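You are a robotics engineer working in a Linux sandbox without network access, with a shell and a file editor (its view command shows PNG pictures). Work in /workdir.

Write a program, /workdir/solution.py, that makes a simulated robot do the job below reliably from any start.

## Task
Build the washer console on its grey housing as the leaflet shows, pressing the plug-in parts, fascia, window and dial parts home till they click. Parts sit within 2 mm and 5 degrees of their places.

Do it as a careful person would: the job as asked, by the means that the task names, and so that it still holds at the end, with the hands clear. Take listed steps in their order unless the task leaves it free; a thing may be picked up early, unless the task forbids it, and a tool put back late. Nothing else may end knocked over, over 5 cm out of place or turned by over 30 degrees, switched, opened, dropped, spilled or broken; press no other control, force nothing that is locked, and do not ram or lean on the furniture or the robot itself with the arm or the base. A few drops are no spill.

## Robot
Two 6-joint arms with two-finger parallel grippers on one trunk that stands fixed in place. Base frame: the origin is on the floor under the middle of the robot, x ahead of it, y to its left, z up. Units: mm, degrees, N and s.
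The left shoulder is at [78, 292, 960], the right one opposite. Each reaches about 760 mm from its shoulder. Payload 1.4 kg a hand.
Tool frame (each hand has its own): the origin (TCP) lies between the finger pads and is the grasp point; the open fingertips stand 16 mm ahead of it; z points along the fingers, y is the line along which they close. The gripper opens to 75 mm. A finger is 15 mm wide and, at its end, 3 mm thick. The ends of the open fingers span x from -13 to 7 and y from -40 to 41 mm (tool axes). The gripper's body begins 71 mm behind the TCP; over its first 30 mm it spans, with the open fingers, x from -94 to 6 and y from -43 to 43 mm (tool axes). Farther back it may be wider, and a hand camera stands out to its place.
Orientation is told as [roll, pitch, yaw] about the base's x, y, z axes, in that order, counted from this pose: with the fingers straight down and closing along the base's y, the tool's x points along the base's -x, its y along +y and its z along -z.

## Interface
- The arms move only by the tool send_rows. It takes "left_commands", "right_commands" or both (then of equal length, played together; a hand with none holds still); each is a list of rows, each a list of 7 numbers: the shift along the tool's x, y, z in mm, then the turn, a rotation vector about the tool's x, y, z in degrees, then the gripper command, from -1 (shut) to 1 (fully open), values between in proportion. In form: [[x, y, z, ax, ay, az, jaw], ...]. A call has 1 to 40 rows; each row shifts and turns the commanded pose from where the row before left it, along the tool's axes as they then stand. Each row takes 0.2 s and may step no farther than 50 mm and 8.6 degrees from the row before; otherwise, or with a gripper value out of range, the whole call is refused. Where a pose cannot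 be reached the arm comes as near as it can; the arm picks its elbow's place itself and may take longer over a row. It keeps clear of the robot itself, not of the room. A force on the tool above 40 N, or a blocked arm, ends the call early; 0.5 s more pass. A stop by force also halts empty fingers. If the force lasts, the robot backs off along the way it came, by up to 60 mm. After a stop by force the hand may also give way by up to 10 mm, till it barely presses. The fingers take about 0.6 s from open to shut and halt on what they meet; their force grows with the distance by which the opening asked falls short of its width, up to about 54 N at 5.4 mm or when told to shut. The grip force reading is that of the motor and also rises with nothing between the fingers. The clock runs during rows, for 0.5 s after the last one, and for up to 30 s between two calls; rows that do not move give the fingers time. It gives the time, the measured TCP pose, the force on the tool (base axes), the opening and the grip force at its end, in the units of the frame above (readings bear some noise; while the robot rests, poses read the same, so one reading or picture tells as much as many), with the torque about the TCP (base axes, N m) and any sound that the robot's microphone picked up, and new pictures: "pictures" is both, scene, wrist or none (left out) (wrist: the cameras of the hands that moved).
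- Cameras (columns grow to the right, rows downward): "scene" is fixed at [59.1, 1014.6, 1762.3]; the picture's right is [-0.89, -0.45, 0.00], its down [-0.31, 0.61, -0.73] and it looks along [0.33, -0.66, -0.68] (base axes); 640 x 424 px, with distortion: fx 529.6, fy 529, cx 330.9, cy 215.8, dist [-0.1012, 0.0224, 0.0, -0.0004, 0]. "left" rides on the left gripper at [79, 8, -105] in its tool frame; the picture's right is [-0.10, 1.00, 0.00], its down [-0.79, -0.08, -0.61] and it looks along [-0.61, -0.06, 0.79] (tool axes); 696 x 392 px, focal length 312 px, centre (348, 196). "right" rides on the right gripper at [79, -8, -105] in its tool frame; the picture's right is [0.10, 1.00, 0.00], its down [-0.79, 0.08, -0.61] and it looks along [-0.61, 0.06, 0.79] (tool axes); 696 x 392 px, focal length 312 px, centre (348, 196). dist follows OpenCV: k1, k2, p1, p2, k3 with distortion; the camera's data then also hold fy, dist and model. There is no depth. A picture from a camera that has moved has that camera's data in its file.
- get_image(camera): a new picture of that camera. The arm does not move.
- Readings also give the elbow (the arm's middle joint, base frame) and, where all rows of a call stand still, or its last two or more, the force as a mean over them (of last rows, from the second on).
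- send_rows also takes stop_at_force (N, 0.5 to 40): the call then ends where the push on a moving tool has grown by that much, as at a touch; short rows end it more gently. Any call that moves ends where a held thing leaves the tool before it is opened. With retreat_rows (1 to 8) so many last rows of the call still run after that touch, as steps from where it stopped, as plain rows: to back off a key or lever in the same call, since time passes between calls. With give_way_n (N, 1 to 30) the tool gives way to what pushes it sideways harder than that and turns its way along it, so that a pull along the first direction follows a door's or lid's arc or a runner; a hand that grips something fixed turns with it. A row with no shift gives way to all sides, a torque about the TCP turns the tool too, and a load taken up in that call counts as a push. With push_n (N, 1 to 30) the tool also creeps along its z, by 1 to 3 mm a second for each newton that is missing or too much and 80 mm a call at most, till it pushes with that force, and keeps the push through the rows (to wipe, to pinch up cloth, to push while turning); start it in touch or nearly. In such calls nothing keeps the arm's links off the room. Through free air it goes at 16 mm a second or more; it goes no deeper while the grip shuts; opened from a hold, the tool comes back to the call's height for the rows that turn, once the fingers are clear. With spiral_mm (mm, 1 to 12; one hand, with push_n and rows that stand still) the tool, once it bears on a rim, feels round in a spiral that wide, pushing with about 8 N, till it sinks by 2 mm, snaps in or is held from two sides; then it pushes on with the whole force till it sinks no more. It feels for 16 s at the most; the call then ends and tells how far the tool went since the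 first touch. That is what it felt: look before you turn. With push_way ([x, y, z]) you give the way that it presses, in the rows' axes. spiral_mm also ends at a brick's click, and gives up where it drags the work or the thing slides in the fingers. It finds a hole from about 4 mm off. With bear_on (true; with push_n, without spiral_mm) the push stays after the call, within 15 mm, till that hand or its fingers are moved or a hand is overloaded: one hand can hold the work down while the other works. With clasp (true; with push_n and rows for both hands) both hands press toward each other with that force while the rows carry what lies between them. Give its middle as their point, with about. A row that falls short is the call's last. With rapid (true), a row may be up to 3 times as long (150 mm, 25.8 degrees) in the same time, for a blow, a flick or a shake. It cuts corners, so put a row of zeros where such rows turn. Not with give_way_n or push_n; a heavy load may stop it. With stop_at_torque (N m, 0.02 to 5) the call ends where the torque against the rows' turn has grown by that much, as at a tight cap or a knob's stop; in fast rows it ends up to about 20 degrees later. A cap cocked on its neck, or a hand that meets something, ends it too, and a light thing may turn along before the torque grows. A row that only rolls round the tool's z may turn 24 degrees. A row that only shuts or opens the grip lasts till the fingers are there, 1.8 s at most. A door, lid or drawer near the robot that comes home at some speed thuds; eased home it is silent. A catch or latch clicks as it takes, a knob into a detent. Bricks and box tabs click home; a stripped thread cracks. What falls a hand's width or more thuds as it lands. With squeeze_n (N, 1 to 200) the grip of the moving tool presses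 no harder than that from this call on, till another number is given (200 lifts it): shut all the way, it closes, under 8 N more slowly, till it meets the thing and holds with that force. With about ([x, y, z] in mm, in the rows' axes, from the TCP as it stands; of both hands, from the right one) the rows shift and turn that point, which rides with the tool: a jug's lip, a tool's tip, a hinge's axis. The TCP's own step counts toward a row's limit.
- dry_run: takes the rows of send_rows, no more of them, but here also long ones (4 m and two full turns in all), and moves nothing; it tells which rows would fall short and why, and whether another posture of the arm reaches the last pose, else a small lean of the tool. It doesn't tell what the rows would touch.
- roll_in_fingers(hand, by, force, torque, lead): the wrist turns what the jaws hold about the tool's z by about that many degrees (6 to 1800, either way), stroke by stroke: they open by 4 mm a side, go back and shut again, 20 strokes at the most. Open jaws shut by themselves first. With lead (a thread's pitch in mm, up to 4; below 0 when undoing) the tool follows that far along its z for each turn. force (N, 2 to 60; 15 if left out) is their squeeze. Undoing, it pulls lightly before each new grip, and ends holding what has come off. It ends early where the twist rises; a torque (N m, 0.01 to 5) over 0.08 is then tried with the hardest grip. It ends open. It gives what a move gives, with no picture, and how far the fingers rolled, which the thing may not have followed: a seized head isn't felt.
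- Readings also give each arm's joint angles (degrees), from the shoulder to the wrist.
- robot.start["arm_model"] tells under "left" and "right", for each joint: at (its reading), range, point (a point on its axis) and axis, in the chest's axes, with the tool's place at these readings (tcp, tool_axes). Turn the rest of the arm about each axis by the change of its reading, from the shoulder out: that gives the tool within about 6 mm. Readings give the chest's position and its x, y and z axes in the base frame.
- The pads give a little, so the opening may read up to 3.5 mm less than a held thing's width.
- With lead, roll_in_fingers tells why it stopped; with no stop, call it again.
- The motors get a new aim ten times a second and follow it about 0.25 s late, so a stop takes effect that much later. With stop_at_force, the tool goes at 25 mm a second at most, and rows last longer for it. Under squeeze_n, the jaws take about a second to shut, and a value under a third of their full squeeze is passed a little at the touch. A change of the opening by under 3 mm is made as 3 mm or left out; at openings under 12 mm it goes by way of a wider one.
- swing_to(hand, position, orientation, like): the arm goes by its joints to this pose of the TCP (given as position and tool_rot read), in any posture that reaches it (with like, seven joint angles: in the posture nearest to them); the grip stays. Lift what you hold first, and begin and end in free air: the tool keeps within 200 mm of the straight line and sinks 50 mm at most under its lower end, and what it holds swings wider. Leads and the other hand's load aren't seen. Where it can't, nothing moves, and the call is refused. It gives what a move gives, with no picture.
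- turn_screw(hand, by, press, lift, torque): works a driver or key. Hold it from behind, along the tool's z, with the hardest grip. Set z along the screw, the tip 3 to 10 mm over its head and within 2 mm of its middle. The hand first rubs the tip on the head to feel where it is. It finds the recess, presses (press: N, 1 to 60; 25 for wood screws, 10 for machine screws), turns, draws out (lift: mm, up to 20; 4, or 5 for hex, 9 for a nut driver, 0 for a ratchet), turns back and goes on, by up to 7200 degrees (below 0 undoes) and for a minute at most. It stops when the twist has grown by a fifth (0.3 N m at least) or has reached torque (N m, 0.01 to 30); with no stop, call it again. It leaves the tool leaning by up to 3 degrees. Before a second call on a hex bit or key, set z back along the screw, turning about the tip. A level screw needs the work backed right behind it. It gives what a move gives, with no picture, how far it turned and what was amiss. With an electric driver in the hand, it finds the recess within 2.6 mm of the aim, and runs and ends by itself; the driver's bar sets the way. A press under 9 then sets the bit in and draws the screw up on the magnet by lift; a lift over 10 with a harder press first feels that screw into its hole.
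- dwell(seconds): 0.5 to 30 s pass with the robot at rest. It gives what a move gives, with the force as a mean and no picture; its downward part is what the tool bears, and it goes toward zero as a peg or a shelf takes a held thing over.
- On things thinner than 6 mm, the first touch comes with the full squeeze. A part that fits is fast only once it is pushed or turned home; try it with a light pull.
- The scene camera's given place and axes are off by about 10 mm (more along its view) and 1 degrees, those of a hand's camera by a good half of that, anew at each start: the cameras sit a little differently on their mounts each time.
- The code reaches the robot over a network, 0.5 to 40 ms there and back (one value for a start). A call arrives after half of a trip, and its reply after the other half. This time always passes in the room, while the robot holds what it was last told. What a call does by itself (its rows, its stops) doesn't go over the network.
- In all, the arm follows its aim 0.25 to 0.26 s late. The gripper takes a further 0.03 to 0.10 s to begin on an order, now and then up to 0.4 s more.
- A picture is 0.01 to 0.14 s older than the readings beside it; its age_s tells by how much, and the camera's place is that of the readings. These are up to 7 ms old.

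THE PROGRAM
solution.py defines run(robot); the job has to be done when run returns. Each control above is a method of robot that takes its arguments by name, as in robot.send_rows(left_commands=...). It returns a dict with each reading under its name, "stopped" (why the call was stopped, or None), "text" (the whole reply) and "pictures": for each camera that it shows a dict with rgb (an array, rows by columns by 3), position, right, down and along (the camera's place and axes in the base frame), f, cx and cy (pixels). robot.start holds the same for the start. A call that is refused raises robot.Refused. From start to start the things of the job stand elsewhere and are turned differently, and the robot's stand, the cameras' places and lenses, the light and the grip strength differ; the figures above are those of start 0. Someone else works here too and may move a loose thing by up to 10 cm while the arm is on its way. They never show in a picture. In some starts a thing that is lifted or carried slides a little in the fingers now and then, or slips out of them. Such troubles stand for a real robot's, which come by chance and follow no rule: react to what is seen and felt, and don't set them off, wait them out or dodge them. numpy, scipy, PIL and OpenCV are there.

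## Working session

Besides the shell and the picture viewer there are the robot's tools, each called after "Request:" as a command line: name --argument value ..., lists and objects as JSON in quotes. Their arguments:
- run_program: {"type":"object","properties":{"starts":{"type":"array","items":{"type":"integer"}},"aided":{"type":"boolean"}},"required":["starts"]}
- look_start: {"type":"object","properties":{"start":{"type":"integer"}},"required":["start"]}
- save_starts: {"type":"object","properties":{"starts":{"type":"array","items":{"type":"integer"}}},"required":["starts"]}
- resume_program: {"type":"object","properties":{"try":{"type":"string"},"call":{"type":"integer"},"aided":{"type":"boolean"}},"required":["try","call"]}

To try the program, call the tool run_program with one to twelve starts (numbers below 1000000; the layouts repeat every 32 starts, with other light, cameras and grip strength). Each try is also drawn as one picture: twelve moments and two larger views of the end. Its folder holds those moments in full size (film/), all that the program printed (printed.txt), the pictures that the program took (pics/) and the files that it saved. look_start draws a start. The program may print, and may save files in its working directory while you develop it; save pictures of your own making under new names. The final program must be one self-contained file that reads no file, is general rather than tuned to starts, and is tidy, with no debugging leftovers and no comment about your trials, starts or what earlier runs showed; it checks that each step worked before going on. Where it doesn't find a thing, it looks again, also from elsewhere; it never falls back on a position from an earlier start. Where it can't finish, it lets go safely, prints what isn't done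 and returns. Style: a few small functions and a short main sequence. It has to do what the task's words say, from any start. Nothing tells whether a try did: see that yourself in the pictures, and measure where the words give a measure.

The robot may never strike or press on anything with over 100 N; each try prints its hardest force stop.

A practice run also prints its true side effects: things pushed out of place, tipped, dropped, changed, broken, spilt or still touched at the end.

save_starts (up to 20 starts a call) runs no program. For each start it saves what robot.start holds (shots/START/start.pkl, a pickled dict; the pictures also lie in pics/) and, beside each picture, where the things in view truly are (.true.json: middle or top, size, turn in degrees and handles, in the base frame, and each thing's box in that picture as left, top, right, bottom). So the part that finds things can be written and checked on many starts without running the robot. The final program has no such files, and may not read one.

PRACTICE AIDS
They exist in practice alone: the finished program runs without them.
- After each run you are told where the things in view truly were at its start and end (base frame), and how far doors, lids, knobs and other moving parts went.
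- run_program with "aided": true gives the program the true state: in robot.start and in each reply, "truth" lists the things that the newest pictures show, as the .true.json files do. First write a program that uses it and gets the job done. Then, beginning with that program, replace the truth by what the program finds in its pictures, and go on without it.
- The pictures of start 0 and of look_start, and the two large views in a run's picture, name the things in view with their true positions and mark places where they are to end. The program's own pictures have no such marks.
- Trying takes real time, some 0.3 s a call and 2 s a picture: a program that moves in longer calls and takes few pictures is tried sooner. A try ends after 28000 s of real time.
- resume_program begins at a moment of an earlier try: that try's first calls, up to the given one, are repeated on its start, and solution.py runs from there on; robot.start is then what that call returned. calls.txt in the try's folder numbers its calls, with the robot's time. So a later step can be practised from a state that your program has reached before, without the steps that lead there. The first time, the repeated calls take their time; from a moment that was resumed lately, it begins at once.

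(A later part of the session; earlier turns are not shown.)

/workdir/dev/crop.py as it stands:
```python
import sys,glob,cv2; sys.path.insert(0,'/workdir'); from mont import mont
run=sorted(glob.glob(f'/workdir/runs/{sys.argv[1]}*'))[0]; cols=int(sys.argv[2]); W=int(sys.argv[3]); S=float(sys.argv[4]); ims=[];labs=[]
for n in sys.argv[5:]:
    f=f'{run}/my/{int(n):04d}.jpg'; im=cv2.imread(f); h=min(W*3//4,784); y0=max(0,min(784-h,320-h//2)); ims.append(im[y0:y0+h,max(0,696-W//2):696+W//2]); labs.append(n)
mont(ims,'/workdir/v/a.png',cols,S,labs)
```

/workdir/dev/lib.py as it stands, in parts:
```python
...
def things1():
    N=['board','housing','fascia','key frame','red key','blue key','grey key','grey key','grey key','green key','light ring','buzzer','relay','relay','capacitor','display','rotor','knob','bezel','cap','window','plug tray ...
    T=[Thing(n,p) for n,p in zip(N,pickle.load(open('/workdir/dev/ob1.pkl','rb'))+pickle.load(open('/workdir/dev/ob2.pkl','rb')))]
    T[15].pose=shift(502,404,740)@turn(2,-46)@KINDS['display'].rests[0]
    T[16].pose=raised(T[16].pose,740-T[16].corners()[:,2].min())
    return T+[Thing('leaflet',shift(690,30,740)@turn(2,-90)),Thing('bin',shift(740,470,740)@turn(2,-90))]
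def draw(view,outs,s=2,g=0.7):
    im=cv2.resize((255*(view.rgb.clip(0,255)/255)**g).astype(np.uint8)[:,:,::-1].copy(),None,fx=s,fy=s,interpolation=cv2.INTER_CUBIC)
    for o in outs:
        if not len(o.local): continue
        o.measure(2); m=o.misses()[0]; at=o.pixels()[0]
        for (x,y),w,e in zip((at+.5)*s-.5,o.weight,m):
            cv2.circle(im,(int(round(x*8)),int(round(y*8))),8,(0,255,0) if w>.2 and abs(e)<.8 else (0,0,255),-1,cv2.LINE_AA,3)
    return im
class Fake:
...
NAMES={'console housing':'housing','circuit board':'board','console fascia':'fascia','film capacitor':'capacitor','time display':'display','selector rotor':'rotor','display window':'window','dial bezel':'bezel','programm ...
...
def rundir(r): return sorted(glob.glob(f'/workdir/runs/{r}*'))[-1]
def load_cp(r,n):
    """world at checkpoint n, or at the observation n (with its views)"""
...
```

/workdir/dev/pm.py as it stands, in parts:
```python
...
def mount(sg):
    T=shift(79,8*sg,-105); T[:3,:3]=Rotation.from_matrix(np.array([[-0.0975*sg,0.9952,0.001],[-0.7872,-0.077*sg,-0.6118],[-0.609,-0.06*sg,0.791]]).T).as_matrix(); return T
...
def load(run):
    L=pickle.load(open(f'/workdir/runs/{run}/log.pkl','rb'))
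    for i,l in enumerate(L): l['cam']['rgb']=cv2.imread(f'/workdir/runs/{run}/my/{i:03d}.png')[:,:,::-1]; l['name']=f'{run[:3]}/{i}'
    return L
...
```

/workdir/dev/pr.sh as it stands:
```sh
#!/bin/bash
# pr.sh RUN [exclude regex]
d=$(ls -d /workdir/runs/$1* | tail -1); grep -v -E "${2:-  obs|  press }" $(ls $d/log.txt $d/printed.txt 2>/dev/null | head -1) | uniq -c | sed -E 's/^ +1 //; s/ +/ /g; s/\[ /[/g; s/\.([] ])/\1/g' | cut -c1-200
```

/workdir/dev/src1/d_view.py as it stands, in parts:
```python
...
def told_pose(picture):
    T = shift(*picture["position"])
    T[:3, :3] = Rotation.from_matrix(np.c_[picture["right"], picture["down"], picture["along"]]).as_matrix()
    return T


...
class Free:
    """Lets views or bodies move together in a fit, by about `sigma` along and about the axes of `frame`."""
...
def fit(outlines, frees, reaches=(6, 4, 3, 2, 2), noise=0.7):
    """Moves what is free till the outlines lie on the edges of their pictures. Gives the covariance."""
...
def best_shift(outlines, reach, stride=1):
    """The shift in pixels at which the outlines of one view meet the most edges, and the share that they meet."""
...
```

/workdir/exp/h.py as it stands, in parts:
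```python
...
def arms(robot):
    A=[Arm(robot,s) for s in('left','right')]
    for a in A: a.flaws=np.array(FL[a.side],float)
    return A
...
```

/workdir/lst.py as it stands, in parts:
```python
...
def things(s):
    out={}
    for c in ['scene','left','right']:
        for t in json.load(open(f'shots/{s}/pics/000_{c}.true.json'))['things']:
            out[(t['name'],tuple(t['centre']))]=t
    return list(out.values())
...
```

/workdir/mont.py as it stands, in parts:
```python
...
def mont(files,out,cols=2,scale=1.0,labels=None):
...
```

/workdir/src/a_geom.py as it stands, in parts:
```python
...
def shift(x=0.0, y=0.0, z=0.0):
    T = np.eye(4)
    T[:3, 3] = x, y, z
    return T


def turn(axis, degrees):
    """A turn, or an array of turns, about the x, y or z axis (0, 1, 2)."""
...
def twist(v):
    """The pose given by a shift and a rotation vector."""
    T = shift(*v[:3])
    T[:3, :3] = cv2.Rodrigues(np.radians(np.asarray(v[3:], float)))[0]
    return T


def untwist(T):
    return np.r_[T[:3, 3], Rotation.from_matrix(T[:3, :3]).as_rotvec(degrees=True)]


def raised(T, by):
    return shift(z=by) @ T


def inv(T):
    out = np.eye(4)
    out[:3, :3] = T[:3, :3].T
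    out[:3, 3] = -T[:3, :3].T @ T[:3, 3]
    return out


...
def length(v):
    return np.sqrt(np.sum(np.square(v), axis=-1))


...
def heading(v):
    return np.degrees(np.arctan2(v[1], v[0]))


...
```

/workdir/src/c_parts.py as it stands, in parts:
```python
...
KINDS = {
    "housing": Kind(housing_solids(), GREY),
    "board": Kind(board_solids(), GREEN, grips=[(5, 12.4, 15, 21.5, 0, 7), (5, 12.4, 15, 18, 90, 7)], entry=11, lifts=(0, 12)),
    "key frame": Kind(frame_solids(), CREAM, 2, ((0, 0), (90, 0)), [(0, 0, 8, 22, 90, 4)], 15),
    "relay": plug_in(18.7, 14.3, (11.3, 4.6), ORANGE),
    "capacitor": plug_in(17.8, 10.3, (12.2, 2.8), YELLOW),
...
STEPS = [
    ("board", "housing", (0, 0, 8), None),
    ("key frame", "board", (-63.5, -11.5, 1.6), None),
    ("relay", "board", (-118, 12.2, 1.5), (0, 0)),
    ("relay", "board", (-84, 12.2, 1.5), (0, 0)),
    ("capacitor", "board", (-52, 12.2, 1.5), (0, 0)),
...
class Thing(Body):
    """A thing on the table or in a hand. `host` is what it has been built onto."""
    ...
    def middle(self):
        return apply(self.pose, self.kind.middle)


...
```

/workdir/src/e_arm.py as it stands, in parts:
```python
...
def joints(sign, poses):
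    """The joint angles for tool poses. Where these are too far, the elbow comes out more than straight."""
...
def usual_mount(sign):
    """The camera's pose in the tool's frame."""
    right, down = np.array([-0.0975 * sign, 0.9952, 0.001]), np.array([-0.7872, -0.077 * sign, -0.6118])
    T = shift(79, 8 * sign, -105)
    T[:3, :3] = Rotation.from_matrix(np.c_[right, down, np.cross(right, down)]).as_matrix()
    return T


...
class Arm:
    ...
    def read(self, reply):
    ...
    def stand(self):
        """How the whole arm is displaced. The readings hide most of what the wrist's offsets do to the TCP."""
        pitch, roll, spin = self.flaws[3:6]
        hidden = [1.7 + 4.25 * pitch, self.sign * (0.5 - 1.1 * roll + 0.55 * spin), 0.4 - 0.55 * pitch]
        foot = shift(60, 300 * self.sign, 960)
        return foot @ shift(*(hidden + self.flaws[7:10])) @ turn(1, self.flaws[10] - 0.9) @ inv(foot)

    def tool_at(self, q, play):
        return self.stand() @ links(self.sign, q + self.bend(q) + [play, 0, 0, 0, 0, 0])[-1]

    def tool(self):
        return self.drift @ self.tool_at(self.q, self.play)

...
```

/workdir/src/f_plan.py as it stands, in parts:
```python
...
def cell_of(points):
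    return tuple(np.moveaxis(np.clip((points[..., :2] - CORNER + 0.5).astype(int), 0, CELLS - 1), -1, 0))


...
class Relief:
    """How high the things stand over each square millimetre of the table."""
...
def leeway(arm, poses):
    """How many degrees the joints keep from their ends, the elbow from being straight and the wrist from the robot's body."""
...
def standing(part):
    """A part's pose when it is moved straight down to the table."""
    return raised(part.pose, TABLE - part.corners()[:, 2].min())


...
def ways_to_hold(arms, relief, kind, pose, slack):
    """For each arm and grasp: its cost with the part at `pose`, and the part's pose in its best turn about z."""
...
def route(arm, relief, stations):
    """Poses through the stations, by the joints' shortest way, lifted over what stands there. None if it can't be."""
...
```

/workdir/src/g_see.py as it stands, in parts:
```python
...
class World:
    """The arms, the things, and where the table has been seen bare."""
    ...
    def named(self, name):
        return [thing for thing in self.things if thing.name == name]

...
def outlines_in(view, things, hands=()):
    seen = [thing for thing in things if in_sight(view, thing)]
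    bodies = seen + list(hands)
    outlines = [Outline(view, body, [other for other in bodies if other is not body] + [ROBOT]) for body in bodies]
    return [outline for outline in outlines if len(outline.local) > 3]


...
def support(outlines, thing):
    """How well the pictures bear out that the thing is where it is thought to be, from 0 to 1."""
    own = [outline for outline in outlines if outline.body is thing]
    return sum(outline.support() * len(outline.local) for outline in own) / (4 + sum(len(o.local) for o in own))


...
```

```bash
cd /workdir; dev/pr.sh 037_start70 | grep -E "TROUBLE|CHECK|MOVE|SURVEY|SWEEP|#" | grep -v "clear way" | cut -c1-150 | head -30;  dev/pr.sh 037_start70 | awk '$1>=1080' | grep -v "clear way"| cut -c1-170
```

```text
 62 SURVEY unknown [] fascia [537 -197 756] yaw -94 tilt 0 housing [441 -101 748] yaw -92 tilt 0 board [337 -108 763] yaw -90 tilt 0
 62 CHECKPOINT survey cpu 91 real 202 mem 622
 71 MOVE board right w 22 final leans 5 5
 105 CHECKPOINT DONE board cpu 107 real 256 mem 622
 126 MOVE key frame left w 22 final leans 30 30
 159 CHECKPOINT DONE key frame cpu 125 real 312 mem 622
 168 MOVE relay left w 19 via [380 290] tilt 90 leans 0 0
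 203 MOVE relay left w 19 final leans 35 55
 245 # snap 
 249 CHECKPOINT DONE relay cpu 150 real 424 mem 622
 258 MOVE relay left w 19 via [380 428] tilt 90 leans 45 45
 292 MOVE relay left w 19 final leans 35 55
 337 # snap 
 341 CHECKPOINT DONE relay cpu 171 real 539 mem 622
 352 MOVE capacitor left w 18 via [380 290] tilt 90 leans 11 10
 386 MOVE capacitor left w 18 final leans 35 55
 421 # snap 
 425 CHECKPOINT DONE capacitor cpu 193 real 658 mem 622
 434 MOVE buzzer right w 14 final leans 16 15
 471 # snap 
 475 CHECKPOINT DONE buzzer cpu 203 real 722 mem 622
 486 MOVE display right w 50 via [563 25] tilt 22 leans 28 27
 522 MOVE display right w 24 final leans 23 0
 558 # snap 
 562 CHECKPOINT DONE display cpu 233 real 828 mem 622
 571 MOVE rotor right w 25 via [243 -487] tilt 38 leans 21 42
 605 MOVE rotor right w 14 final leans 27 10
 646 # snap 
 650 CHECKPOINT DONE rotor cpu 258 real 923 mem 622
 659 MOVE light ring right w 41 final leans 0 0
1081 CHECKPOINT DONE window cpu 409 real 1439 mem 622
1090 found bezel [260 -370 744] yaw 8 tilt 3 moved 1.3 1 best 0.32
1090 MOVE bezel right w 45 final leans 3 0
1095 there edges 0.39 share 0.79 moved [1.3 -0.9 0 ]
1101 there edges 0.32 share 0.73 moved [-0.8 -1.2 0 ]
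1105 taken w 42.90 in hand [0.5 -0.3 -0.3 0 -4.3 0.1]
1110 watcher [-208.6 120.4 123.8]
1112 guess 0.26 [0.1 -0.2 -0.2 -0.6 0.2 0 ]
1112 load [-0.6 0.1 2.5 -0.1 -4.1 -0 ] sup 0.27 base 0.54 w 42.90
1119 lined [0.6 -0.5 0.1 -0.3 -0.6 0.2]
1120 # stopped in row 10 (right hand): the held thing left the tool; the commanded pose is now the measured one
1120 TROUBLE stopped in row 10 (right hand): the held thing left the tool; the commanded pose is now the measured one
1123 # pop 
1123 put aside bezel
1129 guess 0.36 [0.9 -3.8 -8.3 -7.8 -0.1 -0.3]
1130 load [0.4 -0.5 8.8 -1.3 8 0.3] sup 0.43 base 0.00 w 6.60
1138 recovered
1174 # stopped in row 3 (right hand): the force on the tool passed its limit at 40 N (the readings are from after the stop); the commanded pose is now the measured one
1174 TROUBLE stopped in row 3 (right hand): the force on the tool passed its limit at 40 N (the readings are from after the stop); the commanded pose is now the measured 
1216 SWEEP 18
```

```bash
cd /workdir; dev/pr.sh 037_start99 | grep -E "TROUBLE|CHECK|MOVE|SURVEY|SWEEP|#" | grep -v "clear way" | cut -c1-150 | head -24;  dev/pr.sh 037_start99 | awk '$1>=1325' | grep -v "clear way"| cut -c1-170
```

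```text
 62 SURVEY unknown [] fascia [556 -99 756] yaw -90 tilt 0 housing [466 -85 748] yaw -91 tilt 0 board [380 -108 763] yaw -94 tilt 0
 62 CHECKPOINT survey cpu 88 real 197 mem 622
 71 MOVE board right w 22 final leans 10 10
 112 CHECKPOINT DONE board cpu 105 real 256 mem 622
 132 MOVE key frame left w 22 via [440 402] tilt 0 leans 45 45
 167 MOVE key frame left w 22 final leans 10 10
 214 CHECKPOINT DONE key frame cpu 135 real 362 mem 622
 223 MOVE relay left w 19 via [320 212] tilt 90 leans 0 0
 259 MOVE relay left w 19 final leans 35 55
 330 # snap 
 334 CHECKPOINT DONE relay cpu 174 real 526 mem 622
 344 MOVE relay left w 19 final leans 13 15
 470 TROUBLE the relay does not go in
 491 MOVE relay left w 19 via [315 214] tilt 90 leans 0 0
 524 MOVE relay left w 19 final leans 35 55
 562 # snap 
 566 CHECKPOINT DONE relay cpu 243 real 854 mem 622
 575 MOVE capacitor left w 18 via [445 328] tilt 90 leans 1 0
 607 MOVE capacitor left w 18 via [320 72] tilt 0 leans 35 55
 643 MOVE capacitor left w 18 via [320 212] tilt 90 leans 0 0
 675 MOVE capacitor left w 18 via [320 72] tilt 0 leans 35 55
 707 MOVE capacitor right w 18 final leans 15 15
 749 # snap 
 753 CHECKPOINT DONE capacitor cpu 296 real 1052 mem 622
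1326 misfit fit_in [1.1 1.8] [-1 0.4 1.8 0 -0 0.1]
1331 guess 0.61 [-0.8 -0.1 0.4 0.1 1.6 0 ]
1331 misfit is_seated [1 0.9] [-1 -0.2 0.7 0.2 1.4 0 ]
1333 CHECKPOINT DONE green key cpu 488 real 1684 mem 634
1342 found fascia [557 -98 756] yaw -90 tilt 0 moved 0.3 0 best 0.69
1342 MOVE fascia right w 60 final leans 30 30
1346 TROUBLE the fascia has moved
1346 there edges 0.05 share 0.00 moved [1.1 -1.6 -0 ]
1349 recovered
1358 found fascia [558 -99 756] yaw -90 tilt 0 moved 0.9 0 best 0.37
1358 MOVE fascia right w 60 final leans 35 35
1362 TROUBLE the fascia has moved
1362 there edges 0.27 share 0.00 moved [-3.9 1.9 0 ]
1365 recovered
1374 found fascia [557 -98 756] yaw -90 tilt 0 moved 2.9 0 best 0.61
1374 MOVE fascia right w 60 final leans 10 10
1378 there edges 0.68 share 0.97 moved [0.4 -0.5 -0 ]
1385 there edges 0.54 share 0.89 moved [1.6 1.1 0 ]
1390 taken w 59.80 in hand [0.2 0.1 -0.6 0.9 -0.3 -0.1]
1394 watcher [-231.2 -61.6 209.2]
1396 guess 0.26 [-0.1 -0.2 0 -0.5 0.1 -0.1]
1396 load [-0.2 0 0.6 0.7 -3.4 0.8] sup 0.24 base 0.03 w 59.80
1469 SWEEP 17
```

```bash
cd /workdir; python3 dev/crop.py 037_start70 3 640 0.7 1111 1112 1114 1115 1118 1119; cp v/a.png v/b.png; python3 dev/crop.py 037_start99 2 1392 0.48 1346 1362 1385 1390 1395 1396;  dev/pr.sh 037_start70 "xxx" | awk '$1>=1110 && $1<=1123' | cut -c1-170; dev/pr.sh 037_start99 | awk '$1>=334 && $1<=470' | cut -c1-130
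```

```text
1110 watcher [-208.6 120.4 123.8]
1112 obs r drift [0.4 -0.1 1.4 0.3 -0.2 0 ] sup 0.27 l drift [-0.1 0.3 0.1 0.1 -0.1 0.1]
1112 guess 0.26 [0.1 -0.2 -0.2 -0.6 0.2 0 ]
1112 load [-0.6 0.1 2.5 -0.1 -4.1 -0 ] sup 0.27 base 0.54 w 42.90
1116 obs r drift [0.4 0.1 1 0.2 -0.1 0 ] sup 0.42 l drift [-0.4 0.3 -0.1 0.1 -0.2 0.1]
1119 obs r drift [0.6 -0 0.6 0.2 -0.1 0.1] sup 0.38 l drift [-0.5 0.2 0.2 0.1 -0.2 0.1]
1119 lined [0.6 -0.5 0.1 -0.3 -0.6 0.2]
1120 # stopped in row 10 (right hand): the held thing left the tool; the commanded pose is now the measured one
1120 TROUBLE stopped in row 10 (right hand): the held thing left the tool; the commanded pose is now the measured one
1123 # pop 
1123 put aside bezel
 334 CHECKPOINT DONE relay cpu 174 real 526 mem 622
 344 found relay [376 258 748] yaw 175 tilt 28 moved 2.2 63 best 0.55
 344 MOVE relay left w 19 final leans 13 15
 348 there edges 0.72 share 0.86 moved [0.1 0.1 0 ]
 354 there edges 0.68 share 0.85 moved [0.1 -0 0 ]
 359 taken w 18.30 in hand [0.3 0 -0.2 -0.2 -2.5 -0.1]
 363 watcher [-148.2 -261.7 121.9]
 365 guess 0.46 [-0 -0.3 -0.1 -2.4 0.1 -0 ]
 365 load [-0.3 -0.1 -0.2 -0.1 1.5 0.1] sup 0.45 base 0.58 w 18.30
 368 lined [0.1 -1.1 -0.7 -0.7 0.3 -0.2]
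 371 misfit fit_in [0.6 1.6] [-0.5 -0.3 1.6 -0 0.2 -0.2]
 380 PRESS False
 383 watcher [-148.3 -261.2 121.7]
 385 guess 0.49 [-0.1 -0.2 0.4 1.7 0.2 0.2]
 385 load [-0.3 -0 -0.5 -0.4 -1.7 0.1] sup 0.48 base 0.58 w 18.30
 393 lined [0.1 1.1 1.2 1.3 -0.2 -0.1]
 396 misfit fit_in [1.7 1.8] [0.9 1.5 1.8 0.1 -0.2 0.1]
 405 PRESS False
 408 watcher [-118.3 -209.2 123.8]
 410 guess 0.44 [-0.1 -1.5 1 -1.9 -0 0 ]
 410 load [-0.4 -0.1 -0.5 0.1 0.3 0.1] sup 0.39 base 0.57 w 18.30
 414 lined [-0.8 -2 -1.6 -0.7 0.2 -0.2]
 417 misfit fit_in [2.8 1.9] [1.7 2.3 1.9 -1.4 0.1 0.2]
 420 guess 0.42 [0 -0.5 0.3 0.1 -0.2 -0.2]
 420 load [0.5 -0 -0.4 0.2 -1.8 -0.2] sup 0.42 base 0.59 w 18.30
 424 lined [0.7 0.2 -1.1 2.3 0.1 -0.1]
 427 misfit fit_in [1.9 2.6] [0.7 1.7 2.6 -0.7 -0.4 -0.1]
 436 PRESS False
 439 watcher [-117.7 -208.1 124.1]
 441 guess 0.42 [0 0.1 0 1 -0.1 -0 ]
 441 load [0.2 -0 -0.1 0.1 -1.4 -0.1] sup 0.41 base 0.59 w 18.30
 447 lined [-0.4 0.2 -0.1 0.4 0.2 0.1]
 450 misfit fit_in [4.5 2.2] [0.3 4.5 2.2 0 -0.4 0.4]
 453 guess 0.44 [0 -0.3 -0 -1.3 -0 0 ]
 453 load [0.1 0 -0.1 0 0.5 -0 ] sup 0.43 base 0.57 w 18.30
 457 lined [0.6 0.3 -0.6 -0.1 0.2 0 ]
 460 misfit fit_in [1.1 2.9] [1.1 -0.2 2.9 -0.5 -0.2 -0.3]
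 469 PRESS False
 470 TROUBLE the relay does not go in[ WARN:0@0.029] global loadsave.cpp:275 findDecoder imread_('/workdir/runs/037_start70/my/1114.jpg'): can't open/read file: check file path/integrity
Traceback (most recent call last):
  File "/workdir/dev/crop.py", line 4, in <module>
    f=f'{run}/my/{int(n):04d}.jpg'; im=cv2.imread(f); h=min(W*3//4,784); y0=max(0,min(784-h,320-h//2)); ims.append(im[y0:y0+h,max(0,696-W//2):696+W//2]); labs.append(n)
                                                                                                                   ~~^^^^^^^^^^^^^^^^^^^^^^^^^^^^^^^^^^
TypeError: 'NoneType' object is not subscriptable
```

View /workdir/v/a.png

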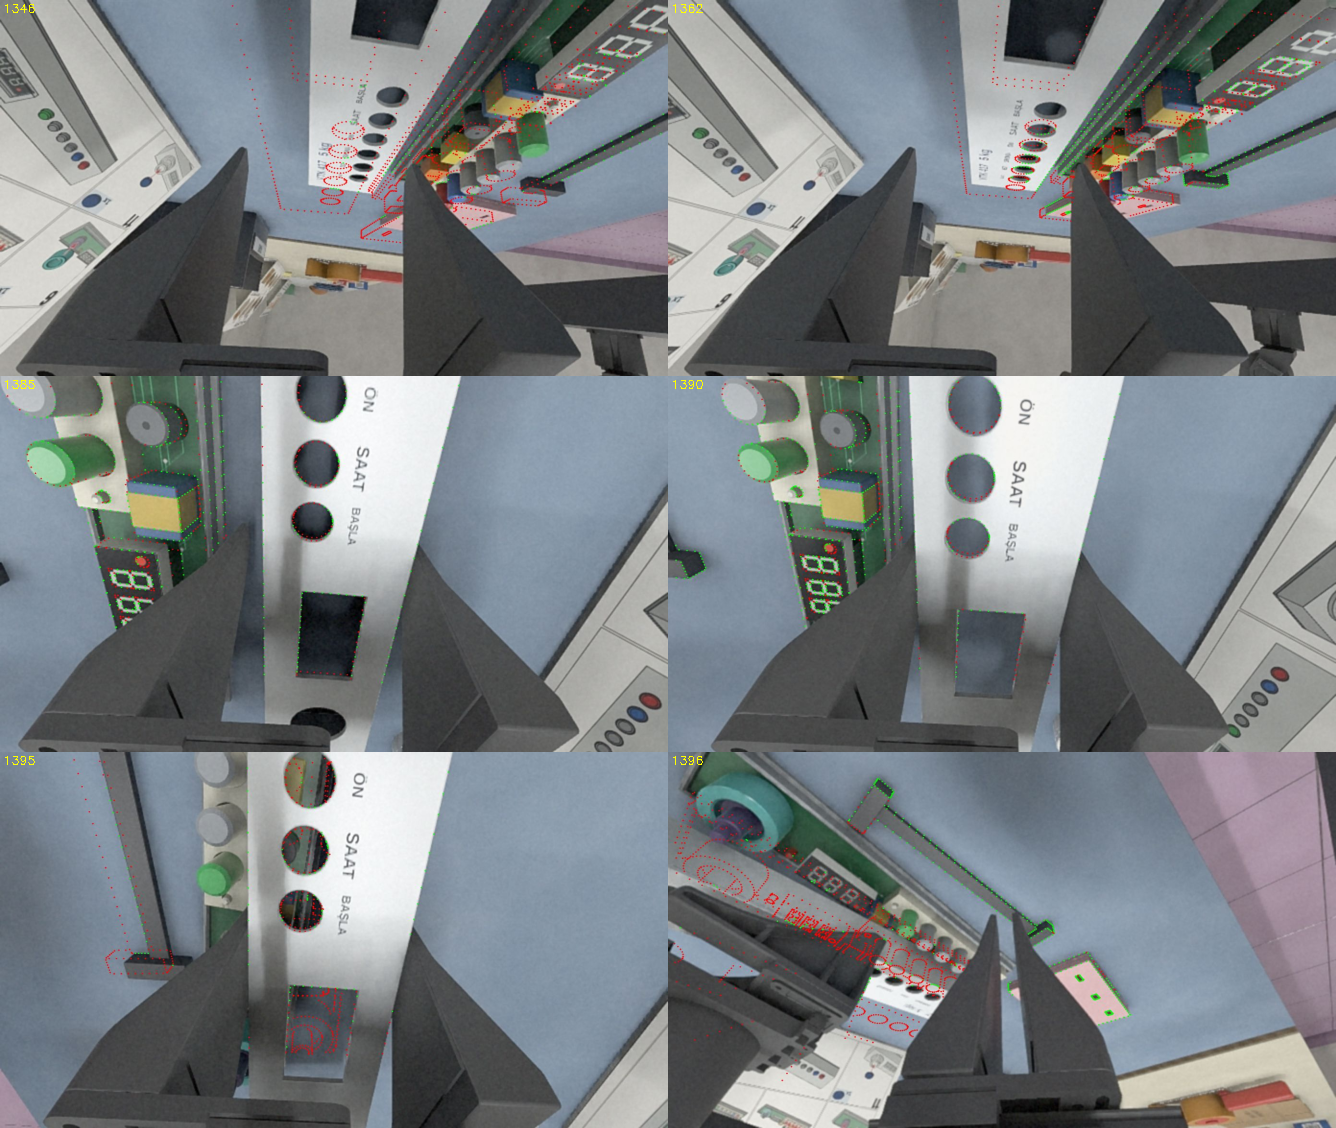

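View /workdir/v/b.png

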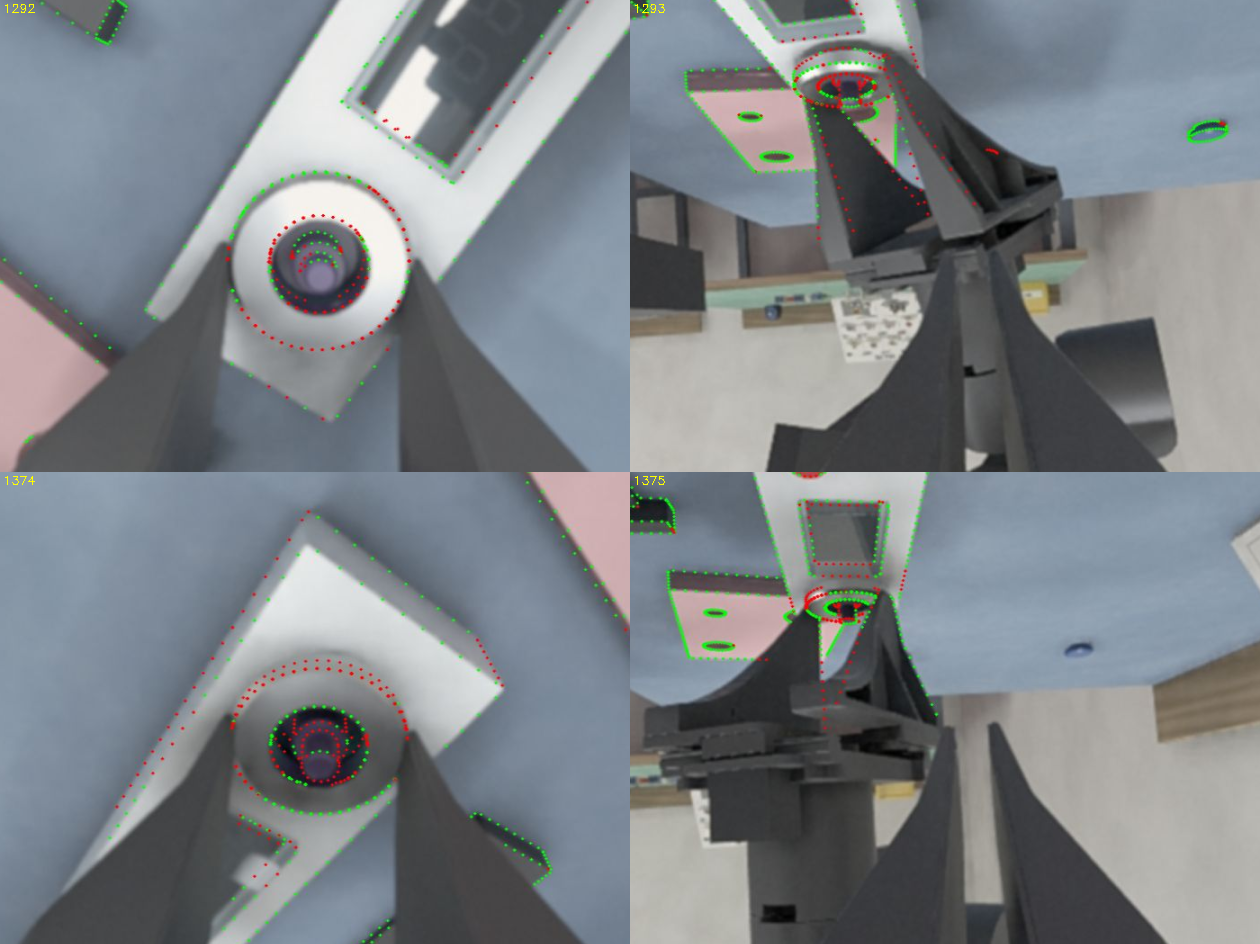

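```bash
cd /workdir; dev/pr.sh 037_start99 "press" | awk '$1>=1340 && $1<=1412' | cut -c1-170; sed -n 1390,1397p runs/037_start99/calls.txt; cat > /tmp/a.py <<'E'
exec(open('/workdir/dev/lib.py').read())
w=load_cp('037_start99',1390); a=w.arms[1]; print(a.flaws,w.arms[0].flaws,a.q); h=w.named('housing')[0]
pose=raised(h.pose@shift(0,0,3.3),28.5)@inv(a.in_hand); rel=Relief([t for t in w.things if t is not a.held])
for p in route(a,rel,[a.tool(),pose]): print((p@a.in_hand)[:3,3],joints(-1,p),leeway(a,p))
for n in (1346,1362,1378,1396): print(n,load_cp('037_start99',n).arms[1].q)
E
OMP_NUM_THREADS=1 python3 /tmp/a.py
```

```text
1342 obs r drift [-0.7 0.2 -0.3 0 -0.2 -0 ]
1342 found fascia [557 -98 756] yaw -90 tilt 0 moved 0.3 0 best 0.69
1342 MOVE fascia right w 60 final leans 30 30
1346 obs r drift [-1.2 -0.4 -0.6 0.2 -0.8 -0.5]
1346 TROUBLE the fascia has moved
1346 there edges 0.05 share 0.00 moved [1.1 -1.6 -0 ]
1349 recovered
1352 obs r drift [0.5 0.4 -2.2 0.8 -0.5 -0.6]
1355 obs r drift [-0.8 1 0.3 -0.2 -0.2 0.1]
1358 obs r drift [-0.9 -0.7 0.2 0.2 -0.3 0.2]
1358 found fascia [558 -99 756] yaw -90 tilt 0 moved 0.9 0 best 0.37
1358 MOVE fascia right w 60 final leans 35 35
1362 obs r drift [-1.2 -3.3 -4.7 -0.1 -0.7 0.2]
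1362 TROUBLE the fascia has moved
1362 there edges 0.27 share 0.00 moved [-3.9 1.9 0 ]
1365 recovered
1368 obs r drift [1.3 1.8 0.6 -0.4 -0.3 0.1]
1371 obs r drift [-0 -0.4 -0.2 -0 -0.1 -0.2]
1374 obs r drift [-0.4 0.2 -0.5 0.1 -0.2 0 ]
1374 found fascia [557 -98 756] yaw -90 tilt 0 moved 2.9 0 best 0.61
1374 MOVE fascia right w 60 final leans 10 10
1378 obs r drift [1.8 0.1 -4.3 -0.5 0.2 -0.1]
1378 there edges 0.68 share 0.97 moved [0.4 -0.5 -0 ]
1385 obs r drift [-0.2 -1.7 -0.5 -0 0.2 -0 ]
1385 there edges 0.54 share 0.89 moved [1.6 1.1 0 ]
1390 obs r drift [-0.3 -1.5 -2.4 -0.1 0.2 -0.1] sup 0.49
1390 taken w 59.80 in hand [0.2 0.1 -0.6 0.9 -0.3 -0.1]
1394 watcher [-231.2 -61.6 209.2]
1396 obs r drift [1.8 -2.7 0.5 0.1 0.2 -0.2] sup 0.24 l drift [0.6 -0.6 -0.7 -0 -0 0.2]
1396 guess 0.26 [-0.1 -0.2 0 -0.5 0.1 -0.1]
1396 load [-0.2 0 0.6 0.7 -3.4 0.8] sup 0.24 base 0.03 w 59.80
1403 obs l drift [0.5 0.5 -0.2 -0.1 -0 0.1]
1406 obs l drift [0.3 -0 -0.1 0.2 0.1 -0 ]
1409 obs l drift [-0.2 0.6 0.1 -0.1 -0 -0 ]
1412 obs l drift [0.3 0.7 -0.2 -0 -0 -0.1]
1390 2379.1 s get_image
1391 2379.9 s dry_run
1392 2382.6 s send_rows
1393 2383.7 s dry_run
1394 2390.8 s send_rows
1395 2390.8 s get_image
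1396 2390.8 s get_image
1397 2395.8 s dry_run
[ 0.22 -0.34 -0.24 -4.05 -0.22 -2.56 -0.01  0.16 -0.12 -1.72  0.31] [ 0.45 -0.01 -0.04  0.83  1.6  -1.11  0.04 -0.16  0.11 -1.21 -0.17] [ 13.84  76.37  27.99  78.43  80.22 107.19]
[554.27 -98.83 771.06] [ 14.37  66.52  45.61  66.39  80.28 104.97] 9.872337155164786
[548.56 -94.6  789.02] [ 15.02  63.05  48.28  66.74  80.35 105.93] 10.013087273934957
[540.78 -91.04 790.58] [ 15.67  59.99  53.85  63.79  80.42 106.89] 9.076983335452596
[530.99 -88.19 801.59] [ 16.32  56.04  58.84  62.3   80.49 107.85] 8.14408602808328
[519.27 -86.12 811.74] [ 16.97  51.86  64.31  60.57  80.56 108.82] 7.211451635505412
[505.67 -84.86 812.22] [ 17.63  48.07  71.16  57.07  80.63 109.79] 6.275889250425365
[490.3  -84.45 812.72] [ 18.29  44.15  78.08  53.62  80.7  110.77] 5.340598142367611
[473.23 -84.94 812.7 ] [ 18.96  40.16  85.11  50.13  80.77 111.75] 4.405405220120457
[473.23 -84.94 772.2 ] [ 18.96  44.06  88.35  42.99  80.77 111.75] 4.388280657320436
1346 [ 16.5   72.05  30.84  72.44  61.23 -68.19]
1362 [ 14.76  69.93  36.04  67.71  56.45 -68.82]
1378 [ 13.76  73.    29.87  77.83  79.96 106.8 ]
1396 [ 17.18  44.52  81.79  49.89  80.63 114.45]
```

```bash
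cd /workdir; cat > /tmp/a.py <<'E'
exec(open('/workdir/dev/lib.py').read()); import json
d=rundir('037_start99')
F=glob.glob(d+'/pics/*_[lr]*.png'); sm=lambda f:(lambda a:(a-a.mean())/a.std())(cv2.resize(cv2.imread(f,0),(58,32),interpolation=cv2.INTER_AREA).astype(float))
S=np.array([sm(f) for f in F]); out=[]
for g in sorted(glob.glob(d+'/my/*.pkl')):
    n=int(g[-8:-4]); st=pickle.load(open(g,'rb'))
    for i,(side,pic,pose,width) in enumerate(st['views']):
        m=n-len(st['views'])+1+i; c=(S*sm(f'{d}/my/{m:04d}r.jpg')).mean((1,2)); f=F[c.argmax()]; a=st['arms'][side=='right']
        e=untwist(inv(a['told'])@told_pose(json.load(open(f[:-3]+'json')))@inv(usual_mount(a['sign']))); out.append((m,side,c.max(),e))
for side in('left','right'):
    E=np.array([o[3] for o in out if o[1]==side]); med=np.median(E,0); print(side,med,np.percentile(np.abs(E-med),[50,90],axis=0))
    for o in out:
        if o[1]==side and (length((o[3]-med)[:3])>1.5 or length((o[3]-med)[3:])>.5): print(o[0],round(o[2],3),o[3]-med)
E
OMP_NUM_THREADS=1 python3 /tmp/a.py
```

```text
left [ 0.23 -0.34 -0.76 -0.02 -0.01 -0.03] [[0.34 0.4  0.14 0.03 0.04 0.03]
 [0.76 0.9  0.33 0.08 0.08 0.06]]
right [-1.01  0.24  0.21 -0.05  0.03 -0.01] [[0.26 0.93 0.45 0.04 0.03 0.03]
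 [1.76 1.48 0.82 0.08 0.08 0.06]]
65 1.0 [ 2.25 -1.46 -0.45 -0.1  -0.02  0.03]
115 1.0 [ 2.26 -0.99 -0.46 -0.08 -0.1   0.03]
550 1.0 [-0.8  -0.58  1.18 -0.07 -0.13 -0.21]
554 1.0 [-0.85 -0.49  1.24 -0.08 -0.13 -0.22]
557 1.0 [-0.78 -0.49  1.31 -0.09 -0.13 -0.23]
756 1.0 [ 1.16 -1.3  -0.7  -0.09 -0.03  0.04]
782 1.0 [ 0.51  1.44  0.29  0.04  0.03 -0.11]
861 1.0 [ 2.08 -1.26  0.01 -0.08 -0.07 -0.01]
867 1.0 [ 1.95 -1.52  0.32 -0.04 -0.04 -0.04]
873 1.0 [ 1.78 -1.37 -0.13 -0.04 -0.1   0.04]
901 1.0 [ 0.06  1.55  0.09  0.1  -0.06 -0.01]
904 1.0 [ 1.54 -1.25 -0.23 -0.04 -0.03  0.  ]
922 1.0 [ 1.8   1.25 -1.15  0.05 -0.14 -0.  ]
924 1.0 [ 1.89  1.08 -1.2  -0.02 -0.08 -0.03]
931 1.0 [ 2.33  0.93 -0.67  0.01 -0.08  0.01]
956 1.0 [ 2.47  0.84  0.15 -0.   -0.15  0.05]
957 1.0 [ 2.52  0.94  0.17 -0.   -0.15  0.04]
959 1.0 [ 2.6   0.98  0.01  0.02 -0.04  0.04]
970 1.0 [ 2.44  1.09 -0.51  0.04 -0.14  0.05]
1011 1.0 [ 2.52  0.44 -0.49 -0.02 -0.05  0.01]
1014 1.0 [ 0.25 -1.48 -0.39 -0.04  0.01 -0.03]
1039 1.0 [ 1.62 -0.56  1.04 -0.55  0.13 -0.15]
1061 1.0 [ 0.26 -1.35 -0.63 -0.05 -0.01  0.01]
1065 1.0 [ 1.56  1.8  -0.36  0.07 -0.06  0.03]
1078 1.0 [ 0.43 -1.62 -0.05 -0.06 -0.04 -0.  ]
1108 1.0 [ 2.39  0.82 -0.61  0.   -0.08 -0.03]
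1115 1.0 [ 0.92 -1.43 -0.41 -0.07 -0.04  0.02]
1121 1.0 [ 1.01 -1.57 -0.28 -0.08  0.03 -0.01]
1125 1.0 [ 0.46 -1.52 -0.29 -0.1   0.03 -0.02]
1152 1.0 [ 0.95 -1.53 -0.61 -0.07  0.02  0.  ]
1202 1.0 [ 1.09 -1.45 -0.81 -0.04 -0.    0.06]
1206 1.0 [ 1.23  1.76 -0.66  0.02 -0.09  0.07]
1213 1.0 [ 0.76 -1.59 -0.23 -0.07 -0.07  0.04]
1219 1.0 [ 0.57 -1.81 -0.6  -0.08  0.    0.01]
1223 1.0 [ 0.84 -1.28 -0.35 -0.11 -0.01 -0.01]
1246 1.0 [ 1.06 -1.55 -0.3  -0.06 -0.06 -0.02]
1250 1.0 [ 1.24  1.58 -0.63  0.06 -0.09  0.03]
1319 1.0 [ 1.75  1.13 -0.59  0.06 -0.06  0.04]
1322 1.0 [ 1.45  1.48 -0.61  0.02 -0.09  0.03]
1325 1.0 [ 1.37  1.63 -0.71  0.03 -0.03  0.05]
1330 1.0 [ 1.57  1.43 -0.67  0.01 -0.11  0.02]
1336 1.0 [ 1.71 -1.37 -0.76 -0.04 -0.01 -0.05]
1339 1.0 [ 1.61  1.74 -0.56  0.06 -0.08  0.02]
1346 1.0 [ 0.35 -1.47 -0.29  0.01 -0.03  0.05]
1352 1.0 [ 1.47 -1.21 -0.82 -0.08 -0.05 -0.03]
1355 1.0 [ 1.61  1.71 -0.42  0.07 -0.13  0.05]
1368 1.0 [ 1.84 -1.45 -0.5  -0.11 -0.09  0.03]
1371 1.0 [ 1.79  1.49 -0.79  0.02 -0.11 -0.02]
1378 1.0 [ 2.06  1.67  0.03 -0.01 -0.03  0.04]
1385 1.0 [ 2.02  1.4  -0.48  0.04 -0.03  0.  ]
1390 1.0 [ 1.9   1.58 -0.45  0.05 -0.03 -0.02]
1395 1.0 [ -4.57 -19.45  26.09   4.56  -1.47  -0.82]
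```

```bash
cd /workdir; cat > /tmp/a.py <<'E'
exec(open('/workdir/dev/lib.py').read())
for n in (1342,1346,1362,1378,1385,1390,1396):
    a=load_cp('037_start99',n).arms[1]; print(n,a.told[:3,3],a.aim[:3,3],a.force,a.q-joints(-1,a.aim))
E
OMP_NUM_THREADS=1 python3 /tmp/a.py; ls runs/037_start99/film;  python3 dev/crop.py 037_start99 2 1392 0.48 1403 1406 1409 1412
```

```text
1342 [ 474.6 -176.3  920.7] [ 474.89 -177.19  922.09] [ 0.6  0.2 -0.2] [ 0.21  0.16  0.05 -0.1   0.3   0.3 ]
1346 [ 552.3 -108.   805.2] [ 555.16 -107.72  805.07] [-1.2 -0.7  0.1] [ 0.07  0.33 -0.7   1.1   0.05  0.24]
1362 [ 557.9 -109.1  805.3] [ 556.29 -108.24  804.63] [3.7 1.  0.9] [-0.04  0.95 -2.1   1.22  0.33  0.35]
1378 [ 562.5 -104.4  810.6] [ 558.92 -106.24  804.92] [-1.2  0.6  1.7] [ 0.08  0.22 -1.68  0.56 -0.07  0.13]
1385 [ 558.5 -108.5  772.6] [ 558.6  -108.29  773.16] [ 0.6  0.9 -0.3] [-0.    0.06 -0.01  0.01  0.06  0.04]
1390 [ 558.5 -105.4  788.5] [ 562.32 -104.97  798.73] [ 0.5 -0.3 -1.2] [0.06 1.08 0.13 0.04 0.02 0.08]
1396 [490.9 -97.1 821.7] [475.44 -93.79 794.97] [-1.3 -3.3 10.2] [-0.86 -2.88 -1.09  0.46  0.21  0.84]
00_0s.png
01_52s.png
02_131s.png
03_241s.png
04_385s.png
05_605s.png
06_873s.png
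07_1079s.png
08_1327s.png
09_1727s.png
10_2131s.png
11_2533s.png
```

View /workdir/v/a.png

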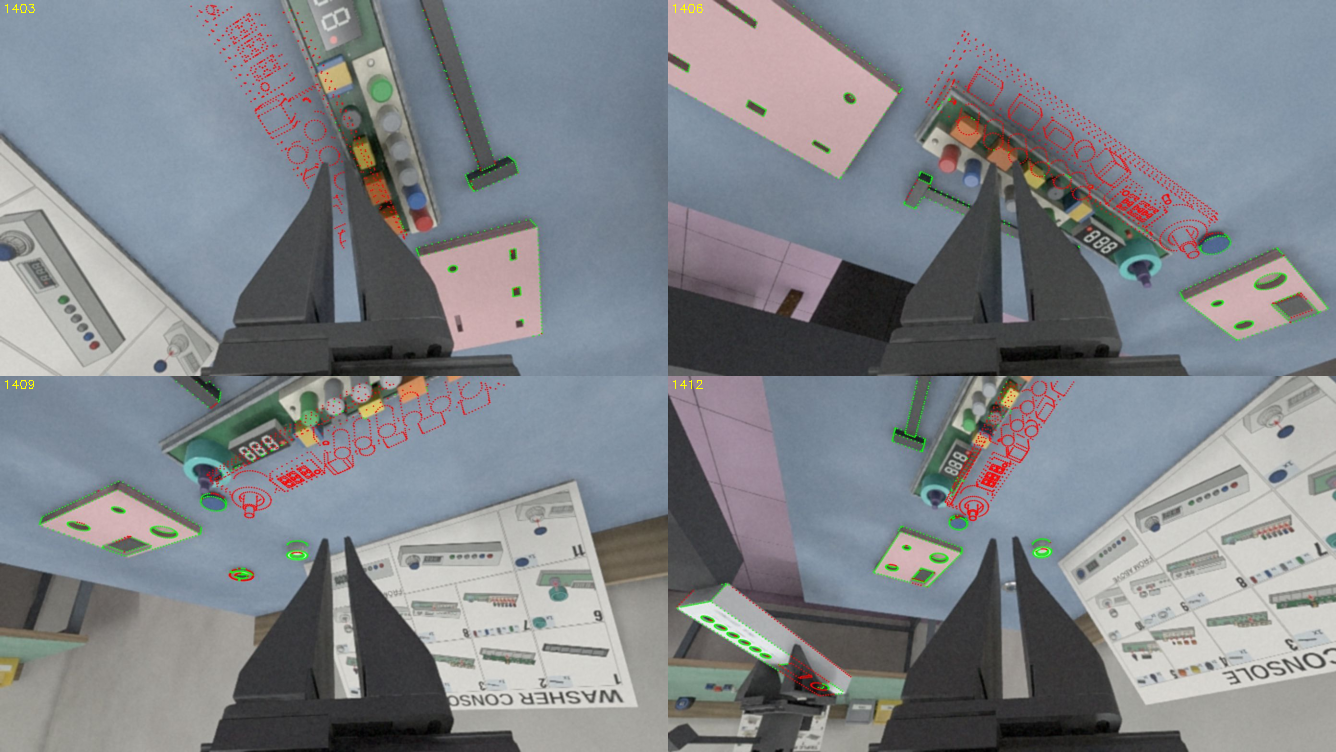

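```bash
cd /workdir; cat > /tmp/a.py <<'E'
exec(open('/workdir/dev/lib.py').read())
ims=[]
for n in (1346,1362):
    w=load_cp('037_start99',n); w0=load_cp('037_start99',1342); a=w.arms[1]; v=w.view; base=a.tool_at(a.q,a.play); res=[]
    rng=np.random.default_rng(0)
    for i in range(14):
        v.pose=base@a.mount@twist(np.r_[0,0,0,rng.normal(size=2)*2.5,0])
        outs=outlines_in(v,[t for t in w0.things if not t.kind.rough]); px,sh=best_shift(outs,30,2)
        v.pose=v.pose@twist([0,0,0,np.degrees(px[1]/312),-np.degrees(px[0]/312),0])
        fr=Free([v],np.array([8,8,8,3,3,3.]),base)
        for r in ((12,10,8),(6,5,4),(3,2,2)):
            outs=outlines_in(v,[t for t in w0.things if not t.kind.rough]); fit(outs,[fr],r)
        res.append((sum(o.support()*len(o.local) for o in outs)/sum(len(o.local) for o in outs),v.pose))
    s,v.pose=max(res,key=lambda r:r[0]); T=v.pose@inv(a.mount); print(n,s,T[:3,3]-base[:3,3],untwist(inv(base)@T),'dq',joints(-1,inv(a.stand())@T)-joints(-1,inv(a.stand())@base))
    ims.append(draw(v,outlines_in(v,w0.things),1))
mont(ims,'/workdir/v/a.png',2,1,['a','b'])
E
OMP_NUM_THREADS=1 python3 /tmp/a.py
```

```text
1346 0.6564709029060355 [16.13  4.14 22.89] [-15.12 -15.81 -17.97   3.78  -1.41  -2.12] dq [-0.1  -1.11 -2.41 -1.04 -0.1  -0.01]
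1362 0.6661677615836833 [ 7.63  1.67 12.16] [-8.38 -7.58 -9.02  1.63 -0.77 -1.14] dq [-0.11 -0.62 -1.22 -0.25 -0.23 -0.07]
```

View /workdir/v/a.png

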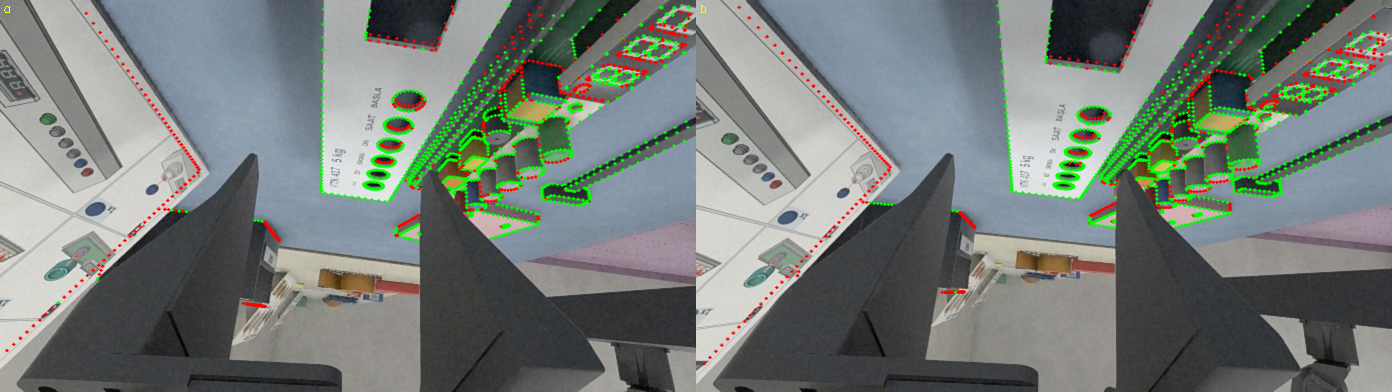

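```bash
cd /workdir; ls shots | tr '\n' ' '; grep -h "found" runs/037*/log.txt | awk '{for(i=1;i<=NF;i++) if($i=="moved" && $(i+1)>6) print}' | cut -c1-120; cat > dev/lay.py <<'E'
exec(open('/workdir/dev/lib.py').read()); import lst; os.chdir('/workdir')
def layout(n):
    w=World(Fake(n)); w.bare[:]=False; w.bare[cell_of(np.array([185,-560]))[0]:cell_of(np.array([850,0]))[0],cell_of(np.array([0,-560]))[1]:cell_of(np.array([0,560]))[1]]=True
    for t in lst.things(n):
        k=NAMES.get(t['name'],t['name'].replace(' push','').replace('plug-in parts holder','plug tray'))
        if k in KINDS and not any(x.name==k and length(x.middle()-t['centre'])<3 for x in w.things):
            x=Thing(k,shift(*t['centre'])@turn(2,t['yaw'])@turn(0,t['tilt'] if not KINDS[k].large else 0)@shift(*-KINDS[k].middle)); x.pose=standing(x) if k not in('board','window') else x.pose; w.things.append(x)
    return w
E
cat > /tmp/a.py <<'E'
exec(open('/workdir/dev/lay.py').read())
for n in range(32):
    w=layout(n); h=w.named('housing')[0]; f=w.named('fascia')[0]; out=[]
    rel=Relief([t for t in w.things if t is not f]); pick=ways_to_hold(w.arms,rel,f.kind,f.pose,9)[0]
    T={'housing':h}; built=[h]; put=None
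    for name,host,pl,_ in STEPS:
        goal=T[host].pose@shift(*pl); k=KINDS[name]; c=ways_to_hold(w.arms,Relief(built),k,raised(goal,k.loose),4)[0]
        if c.min()>0.8: out.append(f'{name} {c.min():.1f}')
        if name=='fascia': put=c
        T[name]=Thing(name,goal); built.append(T[name])
    print(n,h.middle()[:2].round(),f.middle()[:2].round(),round(heading(f.pose[:3,0])),'pick %.1f both %.1f'%(pick.min(),(pick+put).min()),*out,sep=' | ')
E
OMP_NUM_THREADS=1 python3 /tmp/a.py
```

```text
0 1 10 11 12 13 14 15 16 17 18 19 2 20 21 22 23 24 25 26 27 28 29 3 30 31 4 5 6 7 8 9  588   found display [362. 218. 746.] yaw -95 tilt 22 moved 8.1 26 best 0.53
 569   found display [ 335. -174.  746.] yaw 90 tilt 22 moved 10.0 0 best 0.53
 643   found capacitor [320.  82. 745.] yaw 180 tilt 90 moved 12.6 90 best 0.48
 938   found rotor [ 322. -503.  751.] yaw -100 tilt 107 moved 8.0 17 best 0.31
0 | [525.  98.] | [639. 110.] | -86 | pick inf both inf | cap inf
1 | [410.   0.] | [490. -14.] | -89 | pick 0.1 both 0.1
2 | [423. -53.] | [505. -50.] | -90 | pick 0.1 both 0.1
3 | [465. -86.] | [ 555. -100.] | -90 | pick 0.1 both 0.2
4 | [ 525. -101.] | [ 605. -100.] | -90 | pick inf both inf
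5 | [567.   7.] | [676.  26.] | -88 | pick inf both inf | window inf | cap inf
6 | [ 440. -101.] | [ 537. -196.] | -94 | pick 0.0 both 0.0
7 | [513. 109.] | [623. 132.] | -89 | pick inf both inf
8 | [393.  52.] | [499.  71.] | 84 | pick 0.0 both 0.1
9 | [405.  34.] | [497.  63.] | -86 | pick 0.0 both 0.1
10 | [459.   9.] | [569.  -7.] | -92 | pick 0.3 both 0.5
11 | [412.  -4.] | [504.   1.] | -91 | pick 0.1 both 0.1
12 | [446.  59.] | [543.  46.] | -90 | pick 0.1 both 0.2
13 | [390.  22.] | [474. -19.] | -90 | pick 0.0 both 0.1
14 | [450.  14.] | [542.   5.] | -93 | pick 0.2 both 0.3
15 | [417. -18.] | [510. -23.] | -90 | pick 0.1 both 0.1
16 | [406. 110.] | [497. 112.] | -93 | pick 0.0 both 0.0
17 | [449. -22.] | [596.  24.] | 91 | pick inf both inf
18 | [ 443. -132.] | [ 523. -133.] | -90 | pick 0.0 both 0.1
19 | [449. -29.] | [558. -57.] | -90 | pick 0.2 both 0.3
20 | [398. -50.] | [547. -51.] | -87 | pick 0.1 both 0.3
21 | [515. 109.] | [605. 100.] | -90 | pick inf both inf | cap inf
22 | [448.  68.] | [530.  89.] | -91 | pick 0.1 both 0.1
23 | [402. -70.] | [560. 113.] | -98 | pick 0.1 both 0.3
24 | [461.  -1.] | [555.   0.] | -90 | pick 0.2 both 0.5
25 | [510. -27.] | [595. -47.] | -90 | pick inf both inf
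26 | [478. 121.] | [570. 118.] | -93 | pick 0.1 both 0.2
27 | [420. -52.] | [505. -50.] | -90 | pick 0.0 both 0.1
28 | [410.  60.] | [505.  50.] | -90 | pick 0.0 both 0.1
29 | [459. -73.] | [576. -32.] | -103 | pick 0.2 both 0.3
30 | [421.  17.] | [505.  50.] | -90 | pick 0.1 both 0.1
31 | [ 459. -103.] | [566. -99.] | -88 | pick 0.1 both 0.3
```

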